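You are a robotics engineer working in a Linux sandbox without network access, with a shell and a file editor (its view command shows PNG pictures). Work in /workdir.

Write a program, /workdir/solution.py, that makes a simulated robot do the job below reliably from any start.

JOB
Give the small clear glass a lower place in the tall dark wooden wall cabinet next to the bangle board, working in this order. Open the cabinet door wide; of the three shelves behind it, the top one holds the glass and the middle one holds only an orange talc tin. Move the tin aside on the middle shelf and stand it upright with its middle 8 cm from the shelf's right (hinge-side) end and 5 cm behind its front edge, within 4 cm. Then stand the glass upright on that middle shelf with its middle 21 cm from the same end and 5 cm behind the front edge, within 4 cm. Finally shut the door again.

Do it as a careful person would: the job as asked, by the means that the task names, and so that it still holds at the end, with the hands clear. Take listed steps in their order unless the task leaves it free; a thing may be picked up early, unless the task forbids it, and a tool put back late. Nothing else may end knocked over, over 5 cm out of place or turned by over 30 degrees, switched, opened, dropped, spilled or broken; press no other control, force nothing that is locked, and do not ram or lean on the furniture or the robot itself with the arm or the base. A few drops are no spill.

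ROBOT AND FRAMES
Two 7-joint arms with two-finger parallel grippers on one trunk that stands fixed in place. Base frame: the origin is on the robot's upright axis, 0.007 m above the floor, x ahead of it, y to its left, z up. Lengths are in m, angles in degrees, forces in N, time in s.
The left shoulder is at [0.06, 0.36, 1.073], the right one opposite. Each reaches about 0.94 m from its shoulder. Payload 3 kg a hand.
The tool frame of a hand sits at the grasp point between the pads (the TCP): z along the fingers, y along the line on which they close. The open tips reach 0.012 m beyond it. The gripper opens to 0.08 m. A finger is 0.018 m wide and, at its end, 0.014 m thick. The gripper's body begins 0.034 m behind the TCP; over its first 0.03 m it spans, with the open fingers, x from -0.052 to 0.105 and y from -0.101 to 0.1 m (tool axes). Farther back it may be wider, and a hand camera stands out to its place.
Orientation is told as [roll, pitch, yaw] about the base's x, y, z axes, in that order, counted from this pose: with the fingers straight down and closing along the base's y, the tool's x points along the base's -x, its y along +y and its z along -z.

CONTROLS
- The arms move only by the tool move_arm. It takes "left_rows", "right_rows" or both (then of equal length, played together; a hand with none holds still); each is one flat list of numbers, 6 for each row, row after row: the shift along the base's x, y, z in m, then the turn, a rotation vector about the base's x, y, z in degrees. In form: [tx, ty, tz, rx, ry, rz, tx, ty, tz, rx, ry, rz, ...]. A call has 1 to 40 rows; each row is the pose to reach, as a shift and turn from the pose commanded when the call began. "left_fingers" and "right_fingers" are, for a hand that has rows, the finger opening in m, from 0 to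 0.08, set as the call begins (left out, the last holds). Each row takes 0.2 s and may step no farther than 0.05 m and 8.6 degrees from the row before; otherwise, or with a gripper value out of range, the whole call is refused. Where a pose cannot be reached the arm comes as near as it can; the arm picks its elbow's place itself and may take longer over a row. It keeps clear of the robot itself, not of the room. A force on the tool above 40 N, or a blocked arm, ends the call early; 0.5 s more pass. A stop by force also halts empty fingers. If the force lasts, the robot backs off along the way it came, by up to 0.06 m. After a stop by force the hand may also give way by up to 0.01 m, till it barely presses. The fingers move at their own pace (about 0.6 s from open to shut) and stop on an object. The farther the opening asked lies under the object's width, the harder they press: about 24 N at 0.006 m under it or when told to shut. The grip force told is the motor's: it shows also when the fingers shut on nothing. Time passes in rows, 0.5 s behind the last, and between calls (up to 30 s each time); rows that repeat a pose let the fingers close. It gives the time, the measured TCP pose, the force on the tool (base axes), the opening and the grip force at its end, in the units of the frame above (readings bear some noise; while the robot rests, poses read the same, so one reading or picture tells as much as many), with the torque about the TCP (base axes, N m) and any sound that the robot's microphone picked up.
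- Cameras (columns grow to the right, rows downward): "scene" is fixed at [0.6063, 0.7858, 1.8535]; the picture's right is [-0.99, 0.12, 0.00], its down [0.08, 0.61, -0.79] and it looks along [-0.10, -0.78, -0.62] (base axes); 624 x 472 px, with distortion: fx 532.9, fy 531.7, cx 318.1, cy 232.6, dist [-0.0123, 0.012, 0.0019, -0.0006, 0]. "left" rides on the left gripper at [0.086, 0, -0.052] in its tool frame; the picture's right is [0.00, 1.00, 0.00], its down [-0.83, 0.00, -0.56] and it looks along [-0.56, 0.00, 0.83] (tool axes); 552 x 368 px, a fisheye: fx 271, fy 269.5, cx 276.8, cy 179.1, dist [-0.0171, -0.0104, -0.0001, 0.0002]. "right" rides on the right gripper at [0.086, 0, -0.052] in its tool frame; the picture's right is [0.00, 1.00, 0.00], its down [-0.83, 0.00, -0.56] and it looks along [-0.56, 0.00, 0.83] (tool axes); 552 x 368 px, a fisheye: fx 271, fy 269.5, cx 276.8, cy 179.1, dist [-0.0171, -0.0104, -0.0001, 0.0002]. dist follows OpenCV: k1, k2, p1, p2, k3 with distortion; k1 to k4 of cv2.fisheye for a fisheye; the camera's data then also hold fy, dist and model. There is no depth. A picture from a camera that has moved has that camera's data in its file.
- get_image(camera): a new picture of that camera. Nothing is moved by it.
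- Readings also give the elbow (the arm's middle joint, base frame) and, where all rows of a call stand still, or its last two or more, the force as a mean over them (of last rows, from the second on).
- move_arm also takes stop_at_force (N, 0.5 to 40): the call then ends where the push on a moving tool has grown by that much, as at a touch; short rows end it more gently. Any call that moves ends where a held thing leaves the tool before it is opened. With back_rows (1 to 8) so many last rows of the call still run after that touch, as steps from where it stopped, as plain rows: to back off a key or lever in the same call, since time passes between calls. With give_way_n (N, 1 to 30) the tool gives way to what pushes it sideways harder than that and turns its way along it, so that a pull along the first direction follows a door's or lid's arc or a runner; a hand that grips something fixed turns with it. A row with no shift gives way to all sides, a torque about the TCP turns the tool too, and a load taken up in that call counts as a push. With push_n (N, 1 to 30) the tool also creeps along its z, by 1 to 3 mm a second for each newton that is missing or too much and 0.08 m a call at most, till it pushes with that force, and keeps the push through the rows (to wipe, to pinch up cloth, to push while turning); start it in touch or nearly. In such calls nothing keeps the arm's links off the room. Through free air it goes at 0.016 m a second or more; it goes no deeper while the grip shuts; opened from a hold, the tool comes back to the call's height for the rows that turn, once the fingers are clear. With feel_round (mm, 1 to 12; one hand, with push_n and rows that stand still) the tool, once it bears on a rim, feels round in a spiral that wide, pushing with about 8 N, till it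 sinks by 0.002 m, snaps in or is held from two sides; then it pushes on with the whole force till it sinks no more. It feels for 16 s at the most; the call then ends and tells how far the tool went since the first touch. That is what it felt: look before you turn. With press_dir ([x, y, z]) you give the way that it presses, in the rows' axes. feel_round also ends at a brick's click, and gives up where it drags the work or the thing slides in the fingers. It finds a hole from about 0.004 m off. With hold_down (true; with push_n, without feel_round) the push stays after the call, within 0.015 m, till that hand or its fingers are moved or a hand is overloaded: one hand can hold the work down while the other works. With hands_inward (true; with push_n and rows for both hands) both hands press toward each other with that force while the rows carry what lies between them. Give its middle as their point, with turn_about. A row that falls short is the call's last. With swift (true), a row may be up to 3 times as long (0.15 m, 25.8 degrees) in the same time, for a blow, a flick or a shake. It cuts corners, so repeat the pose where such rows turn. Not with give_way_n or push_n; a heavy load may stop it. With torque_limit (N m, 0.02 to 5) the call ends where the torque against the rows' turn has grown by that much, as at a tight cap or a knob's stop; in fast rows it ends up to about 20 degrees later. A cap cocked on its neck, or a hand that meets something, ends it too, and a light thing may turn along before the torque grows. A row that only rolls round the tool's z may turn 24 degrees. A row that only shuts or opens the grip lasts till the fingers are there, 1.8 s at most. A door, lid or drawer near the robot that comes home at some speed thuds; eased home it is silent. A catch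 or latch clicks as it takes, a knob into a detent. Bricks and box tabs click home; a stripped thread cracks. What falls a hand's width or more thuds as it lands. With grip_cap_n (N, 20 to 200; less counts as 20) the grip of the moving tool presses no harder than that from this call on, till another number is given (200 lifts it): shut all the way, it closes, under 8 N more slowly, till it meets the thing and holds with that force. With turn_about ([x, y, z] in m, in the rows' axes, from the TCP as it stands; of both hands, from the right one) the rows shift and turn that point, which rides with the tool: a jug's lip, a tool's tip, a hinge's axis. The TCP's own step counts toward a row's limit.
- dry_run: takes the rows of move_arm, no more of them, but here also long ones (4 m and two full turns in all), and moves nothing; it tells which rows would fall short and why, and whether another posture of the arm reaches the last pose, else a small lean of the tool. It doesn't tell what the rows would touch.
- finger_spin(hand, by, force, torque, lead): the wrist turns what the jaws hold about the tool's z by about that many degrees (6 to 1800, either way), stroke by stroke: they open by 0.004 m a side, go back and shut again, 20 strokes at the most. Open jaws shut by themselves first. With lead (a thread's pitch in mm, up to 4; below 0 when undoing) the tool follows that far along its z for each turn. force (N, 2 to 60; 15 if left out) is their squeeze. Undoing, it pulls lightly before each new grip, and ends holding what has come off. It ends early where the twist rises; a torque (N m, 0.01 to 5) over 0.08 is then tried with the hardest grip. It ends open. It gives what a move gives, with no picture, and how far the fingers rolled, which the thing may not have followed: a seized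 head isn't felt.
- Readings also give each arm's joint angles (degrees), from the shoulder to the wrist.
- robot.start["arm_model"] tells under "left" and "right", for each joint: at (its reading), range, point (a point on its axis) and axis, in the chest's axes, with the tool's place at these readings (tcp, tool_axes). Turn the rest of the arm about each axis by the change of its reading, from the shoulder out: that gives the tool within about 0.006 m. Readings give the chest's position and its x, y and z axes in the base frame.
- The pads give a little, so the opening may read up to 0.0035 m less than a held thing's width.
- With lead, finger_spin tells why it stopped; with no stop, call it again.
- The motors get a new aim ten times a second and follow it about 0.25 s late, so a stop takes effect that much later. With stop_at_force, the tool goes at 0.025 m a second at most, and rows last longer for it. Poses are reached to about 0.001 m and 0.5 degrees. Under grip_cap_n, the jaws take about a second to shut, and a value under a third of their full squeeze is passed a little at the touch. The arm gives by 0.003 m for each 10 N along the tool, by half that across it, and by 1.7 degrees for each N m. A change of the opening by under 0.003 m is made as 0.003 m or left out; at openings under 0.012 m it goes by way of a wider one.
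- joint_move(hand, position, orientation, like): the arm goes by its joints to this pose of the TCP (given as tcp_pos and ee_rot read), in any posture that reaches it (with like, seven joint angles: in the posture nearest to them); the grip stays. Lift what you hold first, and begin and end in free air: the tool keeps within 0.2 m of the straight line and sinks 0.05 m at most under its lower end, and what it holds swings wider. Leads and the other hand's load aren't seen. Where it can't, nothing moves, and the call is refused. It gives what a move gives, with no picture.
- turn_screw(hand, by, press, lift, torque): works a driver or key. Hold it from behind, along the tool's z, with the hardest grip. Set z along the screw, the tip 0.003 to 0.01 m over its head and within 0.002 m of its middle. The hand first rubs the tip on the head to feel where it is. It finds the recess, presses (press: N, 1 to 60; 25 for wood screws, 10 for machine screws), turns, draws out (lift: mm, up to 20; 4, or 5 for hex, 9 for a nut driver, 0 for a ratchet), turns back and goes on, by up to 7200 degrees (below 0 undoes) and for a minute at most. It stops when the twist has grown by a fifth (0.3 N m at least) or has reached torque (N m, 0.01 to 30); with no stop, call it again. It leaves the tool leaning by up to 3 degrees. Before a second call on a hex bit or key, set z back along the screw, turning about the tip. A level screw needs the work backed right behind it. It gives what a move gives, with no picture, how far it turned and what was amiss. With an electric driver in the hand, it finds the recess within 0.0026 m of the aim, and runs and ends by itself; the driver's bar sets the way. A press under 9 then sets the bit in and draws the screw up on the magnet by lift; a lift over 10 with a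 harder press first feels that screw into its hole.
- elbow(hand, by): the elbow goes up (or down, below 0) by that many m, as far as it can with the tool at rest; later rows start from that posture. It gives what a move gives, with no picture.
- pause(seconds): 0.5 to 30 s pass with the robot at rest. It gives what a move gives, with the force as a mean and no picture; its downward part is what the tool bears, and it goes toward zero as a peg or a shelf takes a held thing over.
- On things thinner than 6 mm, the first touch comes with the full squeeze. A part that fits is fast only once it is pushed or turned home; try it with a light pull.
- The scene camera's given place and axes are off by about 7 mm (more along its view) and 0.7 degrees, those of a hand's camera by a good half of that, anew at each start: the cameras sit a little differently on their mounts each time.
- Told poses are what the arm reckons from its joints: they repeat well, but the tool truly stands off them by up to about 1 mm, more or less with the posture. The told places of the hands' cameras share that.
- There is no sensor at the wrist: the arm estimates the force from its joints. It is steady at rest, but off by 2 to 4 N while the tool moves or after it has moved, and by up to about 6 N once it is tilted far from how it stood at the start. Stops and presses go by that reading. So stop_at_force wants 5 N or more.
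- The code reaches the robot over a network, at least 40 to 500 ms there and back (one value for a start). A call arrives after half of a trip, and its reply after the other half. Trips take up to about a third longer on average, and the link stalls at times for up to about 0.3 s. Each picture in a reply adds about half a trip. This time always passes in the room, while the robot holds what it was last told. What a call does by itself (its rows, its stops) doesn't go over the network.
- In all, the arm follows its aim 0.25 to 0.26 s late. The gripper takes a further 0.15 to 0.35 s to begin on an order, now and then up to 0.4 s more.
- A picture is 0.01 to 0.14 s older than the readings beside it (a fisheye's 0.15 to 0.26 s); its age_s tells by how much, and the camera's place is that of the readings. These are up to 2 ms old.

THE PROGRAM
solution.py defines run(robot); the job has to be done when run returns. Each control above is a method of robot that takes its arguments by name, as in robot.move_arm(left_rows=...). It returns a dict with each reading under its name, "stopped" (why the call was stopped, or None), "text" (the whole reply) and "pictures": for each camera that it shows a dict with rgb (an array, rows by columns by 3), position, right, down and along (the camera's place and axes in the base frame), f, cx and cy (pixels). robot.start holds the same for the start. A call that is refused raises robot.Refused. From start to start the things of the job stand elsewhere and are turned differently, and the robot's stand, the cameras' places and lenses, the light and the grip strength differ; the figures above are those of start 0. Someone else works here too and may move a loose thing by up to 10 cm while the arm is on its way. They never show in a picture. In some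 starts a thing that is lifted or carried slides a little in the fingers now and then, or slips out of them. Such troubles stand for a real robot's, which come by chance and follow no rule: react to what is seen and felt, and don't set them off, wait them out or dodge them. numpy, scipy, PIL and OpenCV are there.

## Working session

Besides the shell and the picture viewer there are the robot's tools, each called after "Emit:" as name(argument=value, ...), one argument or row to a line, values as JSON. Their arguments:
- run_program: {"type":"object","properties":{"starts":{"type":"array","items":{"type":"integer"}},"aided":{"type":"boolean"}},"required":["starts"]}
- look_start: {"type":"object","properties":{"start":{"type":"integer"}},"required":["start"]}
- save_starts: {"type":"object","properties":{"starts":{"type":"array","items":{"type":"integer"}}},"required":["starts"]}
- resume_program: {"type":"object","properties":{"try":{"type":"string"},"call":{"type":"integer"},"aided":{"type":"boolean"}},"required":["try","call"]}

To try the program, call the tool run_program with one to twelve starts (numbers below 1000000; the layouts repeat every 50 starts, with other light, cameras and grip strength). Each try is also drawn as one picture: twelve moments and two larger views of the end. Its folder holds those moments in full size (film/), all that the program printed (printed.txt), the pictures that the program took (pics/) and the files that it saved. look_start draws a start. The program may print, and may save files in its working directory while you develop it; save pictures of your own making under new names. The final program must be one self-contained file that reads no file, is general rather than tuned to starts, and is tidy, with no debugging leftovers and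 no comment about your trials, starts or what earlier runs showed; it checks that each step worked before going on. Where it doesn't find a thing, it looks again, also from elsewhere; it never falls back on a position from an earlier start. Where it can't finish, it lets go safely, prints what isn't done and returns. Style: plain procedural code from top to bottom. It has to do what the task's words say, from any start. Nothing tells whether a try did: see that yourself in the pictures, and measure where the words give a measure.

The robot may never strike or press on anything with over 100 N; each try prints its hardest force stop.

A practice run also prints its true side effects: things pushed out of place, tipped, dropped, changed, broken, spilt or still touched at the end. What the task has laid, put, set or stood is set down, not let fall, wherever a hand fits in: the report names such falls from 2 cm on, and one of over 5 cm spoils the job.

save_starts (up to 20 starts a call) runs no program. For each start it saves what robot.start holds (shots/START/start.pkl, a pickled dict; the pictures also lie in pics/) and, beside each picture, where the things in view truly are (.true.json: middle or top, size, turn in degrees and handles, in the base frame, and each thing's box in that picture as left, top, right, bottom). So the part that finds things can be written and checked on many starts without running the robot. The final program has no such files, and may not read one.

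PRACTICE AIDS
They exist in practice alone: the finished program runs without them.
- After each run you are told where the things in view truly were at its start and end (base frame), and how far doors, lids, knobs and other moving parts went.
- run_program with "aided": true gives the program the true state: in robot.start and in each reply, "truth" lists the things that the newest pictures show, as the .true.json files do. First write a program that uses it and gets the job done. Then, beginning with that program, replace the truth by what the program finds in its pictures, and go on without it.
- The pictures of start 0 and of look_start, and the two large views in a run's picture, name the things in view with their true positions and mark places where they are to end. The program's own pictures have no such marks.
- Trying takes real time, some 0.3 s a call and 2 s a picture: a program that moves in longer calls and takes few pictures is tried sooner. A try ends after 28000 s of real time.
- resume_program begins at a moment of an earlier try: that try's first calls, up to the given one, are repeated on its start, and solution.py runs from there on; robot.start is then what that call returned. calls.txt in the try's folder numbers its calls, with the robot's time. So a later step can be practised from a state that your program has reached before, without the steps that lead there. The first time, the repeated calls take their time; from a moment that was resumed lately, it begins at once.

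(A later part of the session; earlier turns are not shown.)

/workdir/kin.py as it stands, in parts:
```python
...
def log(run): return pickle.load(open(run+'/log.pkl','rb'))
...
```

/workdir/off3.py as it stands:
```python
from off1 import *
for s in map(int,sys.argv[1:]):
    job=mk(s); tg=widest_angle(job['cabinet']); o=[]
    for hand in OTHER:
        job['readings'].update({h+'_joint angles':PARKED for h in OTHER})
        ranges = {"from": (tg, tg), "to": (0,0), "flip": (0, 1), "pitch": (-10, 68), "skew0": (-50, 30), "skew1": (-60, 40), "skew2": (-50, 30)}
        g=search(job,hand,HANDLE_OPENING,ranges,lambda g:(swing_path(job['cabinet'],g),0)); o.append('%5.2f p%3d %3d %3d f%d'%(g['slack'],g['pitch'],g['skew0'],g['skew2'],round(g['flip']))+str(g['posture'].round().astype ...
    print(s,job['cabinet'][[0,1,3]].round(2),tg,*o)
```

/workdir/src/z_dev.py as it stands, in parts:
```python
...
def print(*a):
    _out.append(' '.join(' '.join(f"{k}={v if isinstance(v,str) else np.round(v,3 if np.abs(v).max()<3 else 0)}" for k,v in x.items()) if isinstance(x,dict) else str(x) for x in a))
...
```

```bash
cd /workdir && grep -v ' join ' runs/010_start3/dev.txt | cut -c1-260 | head -120; python - <<'E'
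import kin,numpy as np
L=kin.log('runs/010_start3')
for n,k,r in L:
    if n=='move_arm' and ('click' in r['text'] or r['stopped']): print(r['text'][:1500]); print(r['stopped'], list(r)); print('----')
E
```

```text
   1 move l 1.2 [0.5528, 0.3902, 1.3055] [ 1 -9 -4 95 -1 95 -3] F [1.0, -0.5, 1.1] w 0.0799 0.2 [16.9] 
   2 move l 3.9 [0.2997, 0.3894, 1.4199] [  0 -40  -3 101  -2 119  -3] F [1.6, -1.2, -0.1] w 0.0799 0.1 [16.9] 
   4 picture 0 [('c tin', [0.802, 0.003, 1.022], 0), ('glass', [0.784, -0.086, 1.36], 0)]
   6 picture 1 [('c tin', [0.802, 0.003, 1.022], 0), ('glass', [0.784, -0.086, 1.36], 0)]
!rough [ 0.0044 -0.0086 -0.01   -0.0069] 0.8026524434430953
   15 picture 2 [('c tin', [0.802, 0.003, 1.022], 0), ('glass', [0.784, -0.086, 1.36], 0)]
   22 picture 3 [('c tin', [0.802, 0.003, 1.022], 0), ('glass', [0.784, -0.086, 1.36], 0)]
   26 picture 4 [('c tin', [0.802, 0.003, 1.022], 0), ('glass', [0.784, -0.086, 1.36], 0)]
swing from=17.0 to=95.0 flip=1.0 pitch=48.0 skew0=11.0 skew1=-60.0 skew2=-49.0 hand=left posture=[-33. -29.  64. 128. -16.  48.  75.] slack=-0.171 merit=5.0
swing from=17.0 to=95.0 flip=0.676 pitch=32.0 skew0=20.0 skew1=37.0 skew2=-9.0 hand=right posture=[-51. -56.  83. 122. 110.  37. -66.] slack=2.001 merit=20.0
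   30 move r 59.1 [0.0919, -0.6755, 1.5794] [-26 -43 -34  80   8  99 -16] F [-1.1, 2.4, -0.6] w 0.036 0.0 [16.9] 
replay [1.9948]
   36 picture 5 [('c tin', [0.802, 0.003, 1.022], 0), ('glass', [0.784, -0.086, 1.36], 0)]
   37 move r 71.2 [0.561, 0.1199, 1.1176] [-60 -56  91 114 113  35 -67] F [-1.1, 3.1, 1.1] w 0.036 0.0 [16.9] 
   38 move r 73.0 [0.5615, 0.1191, 1.1174] [-60 -56  91 114 113  35 -67] F [0.2, 0.5, 0.6] w 0.0119 40.8 [16.9] 
   39 move r 76.1 [0.455, 0.036, 1.1171] [-35 -47  68 140 111  57 -95] F [1.0, 1.3, 0.1] w 0.0119 41.2 [36.9] 
   40 move r 79.3 [0.3827, -0.0779, 1.1169] [ -25  -51   43  156   94   81 -108] F [2.8, 0.4, -1.1] w 0.0119 41.1 [56.9] 
   41 move r 82.5 [0.3535, -0.2089, 1.1168] [ -32  -48   24  159   70   98 -122] F [3.4, 4.0, -1.6] w 0.0119 40.8 [76.9] 
   42 move r 85.5 [0.3673, -0.3313, 1.1168] [ -41  -34   13  151   52  102 -133] F [3.2, 4.9, -1.1] w 0.0119 41.3 [95.2] 
   43 move r 88.6 [0.3675, -0.3306, 1.1168] [ -41  -34   13  151   53  102 -133] F [-1.3, 3.1, -1.4] w 0.036 0.1 [95.3] 
   44 move r 90.0 [0.3687, -0.374, 1.1435] [ -43  -31    8  145   48  106 -133] F [0.0, 4.1, -1.7] w 0.036 0.1 [95.3] 
   46 picture 6 [('c tin', [0.802, 0.003, 1.022], 0), ('glass', [0.784, -0.086, 1.36], 0)]
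   57 picture 7 [('c tin', [0.802, 0.003, 1.022], 0), ('glass', [0.784, -0.086, 1.36], 0)]
   58 move l 108.5 [0.4354, 0.0084, 1.4408] [-27 -59  48 123  69  30 102] F [-0.1, -0.3, 1.2] w 0.0799 0.0 [95.3] 
   65 picture 8 [('c tin', [0.802, 0.003, 1.022], 0), ('glass', [0.784, -0.086, 1.36], 0), ('c tin', [0.798, -0.016, 1.785], 0)]
   69 picture 9 [('c tin', [0.802, 0.003, 1.022], 0), ('glass', [0.784, -0.086, 1.36], 0), ('c tin', [0.798, -0.016, 1.785], 0), ('c tin', [0.806, -0.081, 1.785], 0), ('c tin', [0.808, -0.144, 1.785], 0)]
   73 picture 10 [('c tin', [0.802, 0.003, 1.022], 0), ('glass', [0.784, -0.086, 1.36], 0)]
!carry [0.0823 0.2196 0.9495] pitch=40.0 take=-4.0 slant=0.042 put=-48.0 out=-26.0 down=8.0 out x=-0.059 out y=-0.01 down y=0.214 hand=left posture=[  79.   29.  -55.  110.  -32.   12. -112.] slack=1.994 merit=12.0 dict_items([('can2', (array([0.0731, 0.2467, 
   77 picture 11 [('c tin', [0.802, 0.003, 1.022], 0), ('glass', [0.784, -0.086, 1.36], 0)]
replay [1.9046]
   78 move l 138.7 [0.7447, 0.0012, 1.0627] [  64   33  -42   99  -28   14 -118] F [-1.9, -3.4, 1.5] w 0.0799 0.0 [95.3] 
   80 picture 12 [('c tin', [0.802, 0.003, 1.022], 0), ('glass', [0.784, -0.086, 1.36], 0)]
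   81 move l 142.6 [0.7999, 0.0034, 1.0628] [  52   39  -33   86  -23   17 -125] F [-0.1, 0.4, 1.0] w 0.0799 0.1 [95.3] 
   83 picture 13 [('c tin', [0.802, 0.003, 1.022], 0), ('glass', [0.784, -0.086, 1.36], 0)]
   84 move l 146.6 [0.7999, 0.0033, 1.0628] [  52   39  -33   86  -23   17 -125] F [-0.1, 0.3, 1.1] w 0.0393 26.9 [95.3] 
   85 move l 148.0 [0.8001, 0.0033, 1.0747] [  52   38  -33   86  -23   18 -126] F [-1.0, 0.3, 0.4] w 0.0393 27.2 [95.3] 
   87 picture 14 [('c tin', [0.802, 0.003, 1.034], 0), ('glass', [0.784, -0.086, 1.36], 0)]
   88 move l 152.3 [0.8139, -0.1241, 1.0752] [  18   52   23   62  -12   19 -188] F [1.6, 0.1, 1.4] w 0.0393 27.7 [95.3] 
   90 picture 15 [('c tin', [0.815, -0.126, 1.035], 1), ('glass', [0.784, -0.086, 1.36], 0)]
   91 move l 156.6 [0.8134, -0.1242, 1.0625] [  18   53   23   63  -13   17 -188] F [1.2, -0.9, 3.5] w 0.0393 26.9 [95.3] ["stopped in row 13 (left hand): the force on the tool changed by as much as was asked; the commanded pose now lies on the row's lin"]
   92 move l 158.4 [0.8134, -0.1243, 1.0625] [  18   53   23   63  -13   17 -188] F [1.0, -0.8, 3.3] w 0.0795 0.1 [95.3] 
   93 move l 160.4 [0.732, -0.0503, 1.0746] [   4   32   30  100  -12    3 -187] F [-0.3, 1.7, 1.3] w 0.0795 0.0 [95.3] 
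   95 picture 16 [('c tin', [0.815, -0.126, 1.022], 0), ('glass', [0.784, -0.086, 1.36], 0)]
!placed [-0.0002 -0.     -0.0005]
   100 picture 17 [('c tin', [0.815, -0.126, 1.022], 0), ('glass', [0.784, -0.086, 1.36], 0), ('c tin', [0.798, -0.016, 1.785], 0)]
!carry [0.0552 0.133  1.32  ] pitch=19.0 take=-8.0 slant=-0.288 put=3.0 out=12.0 down=10.0 out x=-0.067 out y=0.019 down y=0.247 hand=left posture=[ -80.  -37.   97.   86.   -3.   24. -137.] slack=1.829 merit=12.0 dict_items([('can2', (array([0.0731, 0.2467, 1
   103 picture 18 [('c tin', [0.815, -0.126, 1.022], 0), ('glass', [0.784, -0.086, 1.36], 0), ('c tin', [0.798, -0.016, 1.785], 0)]
replay [1.8286]
   104 move l 178.3 [0.7263, -0.0831, 1.3745] [ -97  -39  110   72   -1   27 -140] F [0.5, 1.4, 3.2] w 0.0795 0.0 [95.3] 
   106 picture 19 [('c tin', [0.815, -0.126, 1.022], 0), ('glass', [0.784, -0.086, 1.36], 0), ('c tin', [0.798, -0.016, 1.785], 0)]
   107 move l 182.3 [0.781, -0.0857, 1.3745] [-116  -47  120   51    6   34 -144] F [-0.1, -1.9, 1.8] w 0.0795 0.2 [95.3] 
   109 picture 20 [('c tin', [0.815, -0.126, 1.022], 0), ('glass', [0.784, -0.086, 1.36], 0), ('c tin', [0.798, -0.016, 1.785], 0)]
   110 move l 185.9 [0.7812, -0.0853, 1.3745] [-116  -47  120   51    6   34 -144] F [1.2, -1.9, 1.7] w 0.0541 27.0 [95.3] 
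   111 move l 187.2 [0.7811, -0.0856, 1.3859] [-118  -48  121   47    6   36 -144] F [-1.1, -2.1, 1.5] w 0.0541 27.3 [95.3] 
   113 picture 21 [('c tin', [0.815, -0.126, 1.022], 0), ('glass', [0.783, -0.086, 1.371], 0), ('c tin', [0.798, -0.016, 1.785], 0)]
   114 move l 190.6 [0.6584, -0.0807, 1.3864] [ -84  -46   94   71   -8   50 -122] F [1.1, -0.2, 0.9] w 0.0541 27.5 [95.3] 
   115 move l 196.0 [0.6481, 0.0141, 1.0278] [-73 -66  98 122 -10   5 -95] F [-2.2, 0.1, 1.3] w 0.0541 27.6 [95.3] 
   116 move l 198.6 [0.7996, 0.003, 1.016] [-103  -69  109   92  -10    2 -102] F [-1.4, 0.4, 1.2] w 0.0541 27.2 [95.3] 
   118 picture 22 [('c tin', [0.815, -0.126, 1.022], 0), ('glass', [0.802, 0.003, 1.001], 0)]
   119 move l 202.6 [0.7996, 0.0033, 1.0047] [-103  -70  109   92   -9    1 -101] F [-0.2, -2.1, 2.2] w 0.0541 27.3 [95.3] ["stopped in row 12 (left hand): the force on the tool changed by as much as was asked; the commanded pose now lies on the row's lin"]
   120 move l 204.4 [0.7996, 0.0033, 1.0046] [-103  -70  109   92   -9    1 -101] F [-0.2, -2.2, 2.0] w 0.0799 0.0 [95.3] 
   121 move l 206.6 [0.6897, -0.0153, 1.0159] [-83 -67 102 113 -10  -1 -97] F [0.6, -0.6, 2.7] w 0.0799 0.1 [95.3] 
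   123 picture 23 [('c tin', [0.815, -0.126, 1.022], 0), ('glass', [0.802, 0.003, 0.99], 0)]
!placed [ 0.0003 -0.0004  0.    ]
swing from=95.0 to=0.0 flip=0.472 pitch=48.0 skew0=18.0 skew1=-23.0 skew2=-27.0 hand=left posture=[ -60.  -99.   65.  103.   22.   20. -140.] slack=-1.0 merit=-5.0
swing from=95.0 to=0.0 flip=0.506 pitch=37.0 skew0=18.0 skew1=29.0 skew2=16.0 hand=right posture=[  48.  -41.  -58.  133.   14.   97. -115.] slack=1.99 merit=20.0
   130 move r 230.2 [0.0922, -0.6758, 1.5796] [ -1 -54 -30  80 -14 100  -1] F [-0.3, 4.0, -3.1] w 0.036 0.1 [95.3] 
replay [1.9897]
   135 picture 24 [('c tin', [0.815, -0.126, 1.022], 0), ('glass', [0.802, 0.003, 0.99], 0)]
   136 move r 239.2 [0.3684, -0.3303, 1.1175] [  45  -42  -55  142   15   90 -115] F [-0.4, 3.2, 0.1] w 0.036 0.0 [95.3] 
   137 move r 241.0 [0.3677, -0.3304, 1.1174] [  45  -42  -54  142   15   90 -115] F [-3.1, 2.3, 0.3] w 0.0119 40.5 [95.2] 
   138 move r 244.3 [0.3541, -0.196, 1.1175] [ 44 -49 -35 158  31  63 -98] F [-2.9, 0.5, -0.6] w 0.0119 40.9 [75.3] 
   139 move r 248.3 [0.3875, -0.0645, 1.1172] [ 58 -36 -22 156  55  30 -90] F [-0.4, 2.4, -1.0] w 0.0119 41.1 [55.3] 
   140 move r 251.4 [0.4642, 0.0474, 1.117] [ 69 -10 -18 136  78   8 -87] F [0.1, 2.0, -5.2] w 0.0119 40.4 [35.3] 
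   141 move r 254.6 [0.5738, 0.1264, 1.1171] [ 81  16 -34 115  46  -1 -35] F [1.8, -1.2, -6.1] w 0.0119 40.8 [15.3] 
   142 move r 257.0 [0.6569, 0.1555, 1.1177] [ 90  41 -56  96  43  11  -7] F [0.3, -1.2, -2.2] w 0.0119 41.2 [2.4] 
   143 move r 260.8 [0.6726, 0.1586, 1.1178] [ 89  46 -59  91  42  14   0] F [-3.2, -1.1, -0.1] w 0.0119 41.3 [-0.0] ['heard: click', "stopped in row 15 (right hand): the force on the tool changed by as much as was asked; the commanded pose now lies on the row
   144 move r 263.8 [0.6727, 0.1585, 1.1167] [ 89  46 -59  91  42  14   0] F [-1.4, 2.5, 0.6] w 0.036 0.1 [-0.0] 
   145 move r 265.2 [0.6361, 0.1452, 1.148] [ 99  40 -66 100  39  14   1] F [0.2, 3.2, -0.9] w 0.036 0.1 [-0.0] 
   147 picture 25 [('c tin', [0.815, -0.126, 1.022], 0), ('glass', [0.802, 0.003, 0.99], 0)]
   152 move l 275.1 [0.0922, 0.6751, 1.5798] [ -1 -54 -30  80 -14 100  -1] F [1.6, -1.1, 2.7] w 0.0799 0.1 [-0.0] 
   155 picture 26 [('c tin', [0.815, -0.126, 1.022], 0), ('glass', [0.802, 0.003, 0.99], 0)]
   159 picture 27 [('c tin', [0.815, -0.126, 1.022], 0), ('glass', [0.802, 0.003, 0.99], 0)]
time: 156.6
left_tcp_pos: [0.8134, -0.1242, 1.0625]
left_ee_rot: [0.2, 50.4, 137.8]
left_force: [1.2, -0.9, 3.5]
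left_torque: [0.07, 0.15, 0.14]
left_grip_width: 0.0393
left_grip_force: 26.9
left_joint angles: [18.1, 53.0, 22.7, 62.8, -12.9, 17.3, -187.7]
left_elbow: [0.3339, 0.237, 1.2022]
right_tcp_pos: [0.0922, -0.6757, 1.5796]
right_ee_rot: [22.8, -43.8, -48.3]
right_force: [-1.2, 2.4, -1.4]
right_torque: [-0.22, -0.22, -0.21]
right_grip_width: 0.036
right_grip_force: 0.0
right_joint angles: [-1.3, -54.3, -30.3, 79.9, -13.9, 99.9, -0.8]
right_elbow: [-0.1561, -0.397, 1.315]
left joints allow a turn about the tool's z of: [30.0, -340.0]
chest position: [0.0, -0.0001, 1.073]
chest axes: [[1.0, 0.0, 0.0], [0.0, 1.0, 0.0], [0.0, 0.0, 1.0]]
stopped in row 13 (left hand): the force on the tool changed by as much as was asked; the commanded pose now lies on the row's line, as far along as the tool got
stopped in row 13 (left hand): the force on the tool changed by as much as was asked; the commanded pose now lies on the row's line, as far along as the tool got ['stopped', 'text', 'time', 'left_tcp_pos', 'left_ee_rot', 'left_force', 'left_torque', 'left_grip_width', 'left_grip_force', 'left_joint angles', 'left_elbow', 'right_tcp_pos', 'right_ee_rot', 'right_force', 'right_torque', 'right_grip_width', 'right_grip_force', 'right_joint angles', 'right_elbow', "left joints allow a turn about the tool's z of", 'chest position', 'chest axes', 'stopped in row 13 (left hand)', 'truth', 'pictures']
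----
time: 202.6
left_tcp_pos: [0.7996, 0.0033, 1.0047]
left_ee_rot: [-0.6, 71.1, -171.3]
left_force: [-0.2, -2.1, 2.2]
left_torque: [-0.09, 0.15, 0.19]
left_grip_width: 0.0541
left_grip_force: 27.3
left_joint angles: [-103.4, -70.5, 109.3, 91.5, -9.3, 1.1, -100.7]
left_elbow: [0.2071, 0.0791, 1.1529]
right_tcp_pos: [0.0922, -0.6757, 1.5796]
right_ee_rot: [22.8, -43.8, -48.3]
right_force: [-0.4, 3.3, -0.9]
right_torque: [-0.4, -0.2, -0.31]
right_grip_width: 0.036
right_grip_force: 0.0
right_joint angles: [-1.3, -54.3, -30.3, 79.9, -13.9, 99.9, -0.8]
right_elbow: [-0.1561, -0.397, 1.315]
left joints allow a turn about the tool's z of: [150.0, -270.0]
chest position: [0.0, -0.0001, 1.073]
chest axes: [[1.0, 0.0, 0.0], [0.0, 1.0, 0.0], [0.0, 0.0, 1.0]]
stopped in row 12 (left hand): the force on the tool changed by as much as was asked; the commanded pose now lies on the row's line, as far along as the tool got
stopped in row 12 (left hand): the force on the tool changed by as much as was asked; the commanded pose now lies on the row's line, as far along as the tool got ['stopped', 'text', 'time', 'left_tcp_pos', 'left_ee_rot', 'left_force', 'left_torque', 'left_grip_width', 'left_grip_force', 'left_joint angles', 'left_elbow', 'right_tcp_pos', 'right_ee_rot', 'right_force', 'right_torque', 'right_grip_width', 'right_grip_force', 'right_joint angles', 'right_elbow', "left joints allow a turn about the tool's z of", 'chest position', 'chest axes', 'stopped in row 12 (left hand)', 'truth', 'pictures']
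----
time: 260.8
left_tcp_pos: [0.0926, 0.6749, 1.58]
left_ee_rot: [-22.8, -44.1, 48.1]
left_force: [-1.1, -0.9, 2.7]
left_torque: [-0.11, 0.05, 0.34]
left_grip_width: 0.0799
left_grip_force: 0.1
left_joint angles: [-1.3, -54.4, -30.3, 80.1, -13.7, 99.7, -1.0]
left_elbow: [-0.1561, 0.3968, 1.3149]
right_tcp_pos: [0.6726, 0.1586, 1.1178]
right_ee_rot: [0.0, -52.9, 21.0]
right_force: [-3.2, -1.1, -0.1]
right_torque: [-0.34, -0.15, -0.59]
right_grip_width: 0.0119
right_grip_force: 41.3
right_joint angles: [89.0, 45.8, -59.0, 91.2, 42.0, 14.5, -0.4]
right_elbow: [0.1348, -0.1053, 1.263]
right joints allow a turn about the tool's z of: [130.0, -270.0]
chest position: [0.0001, -0.0002, 1.073]
chest axes: [[1.0, 0.0, -0.0001], [0.0, 1.0, 0.0001], [0.0001, -0.0001, 1.0]]
heard: click
stopped in row 15 (right hand): the force on the tool changed by as much as was asked; the commanded pose now lies on the row's line, as far along as the tool got
stopped in row 15 (right hand): the force on the tool changed by as much as was asked; the commanded pose now lies on the row's line, as far along as the tool got ['stopped', 'text', 'time', 'left_tcp_pos', 'left_ee_rot', 'left_force', 'left_torque', 'left_grip_width', 'left_grip_force', 'left_joint angles', 'left_elbow', 'right_tcp_pos', 'right_ee_rot', 'right_force', 'right_torque', 'right_grip_width', 'right_grip_force', 'right_joint angles', 'right_elbow', "right joints allow a turn about the tool's z of", 'chest position', 'chest axes', 'heard', 'stopped in row 15 (right hand)', 'truth', 'pictures']
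----
```

```bash
cd /workdir && time python off3.py 0 1 2 3 4 16 34 35 8
```

```text
0 [ 0.74 -0.12 -3.06] 95.0  1.89 p 31 -33  21 f0[ 61  48  36  52 -65 133 -48]  2.06 p 35  22  22 f1[  59  -48  -50  149   21   71 -100]
1 [ 0.7  -0.03  4.88] 95.0  2.02 p 29 -41  15 f0[ 64  33  24  72 -51 127 -43]  2.03 p 35  18  22 f1[ 66 -52 -47 150  21  69 -95]
2 [ 0.73 -0.12 -1.04] 95.0  1.73 p 31 -37  25 f0[ 61  52  44  47 -74 136 -50]  2.05 p 34  20  15 f1[  52  -46  -46  148   24   76 -104]
3 [ 0.74 -0.22  5.98] 95.0 -1.00 p 32  -9  12 f0[-72 -81  42  40  54 150 -74]  1.98 p 36  22  21 f1[  38  -28  -51  130   20  103 -128]
4 [ 0.72 -0.13 -5.93] 95.0  1.84 p 31 -30  20 f0[ 62  43  33  58 -59 132 -44]  2.00 p 35  23  20 f1[  44  -44  -36  153   32   74 -106]
16 [ 0.6  -0.14  3.8 ] 78.0  1.52 p 33 -18  20 f0[ 87  28   1  74 -31 126 -36]  0.77 p 50  23  15 f1[ 12 -70   8 164  47  87 -93]
34 [ 0.6  -0.1  -1.47] 81.5  1.76 p 32 -20  22 f0[ 90  17  -2  93 -30 120 -35]  1.43 p 28  -4  19 f0[  63  -60  -26  164 -153  -23  -58]
35 [ 0.77  0.14 -0.47] 95.0  2.19 p 26 -36  25 f0[ 46  -1  23 121 -47 104 -45] -0.37 p 27 -10  30 f1[  46  -22    1  147   93   33 -113]
8 [ 0.61  0.33 38.95] 95.0  0.31 p 61 -21  17 f1[-59 -67  69  99  36 120 116] -0.22 p 40 -43  30 f1[ 73 -35 -25 152  38  28 -72]
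real	2m0.345s
user	1m58.765s
sys	0m0.359s
```

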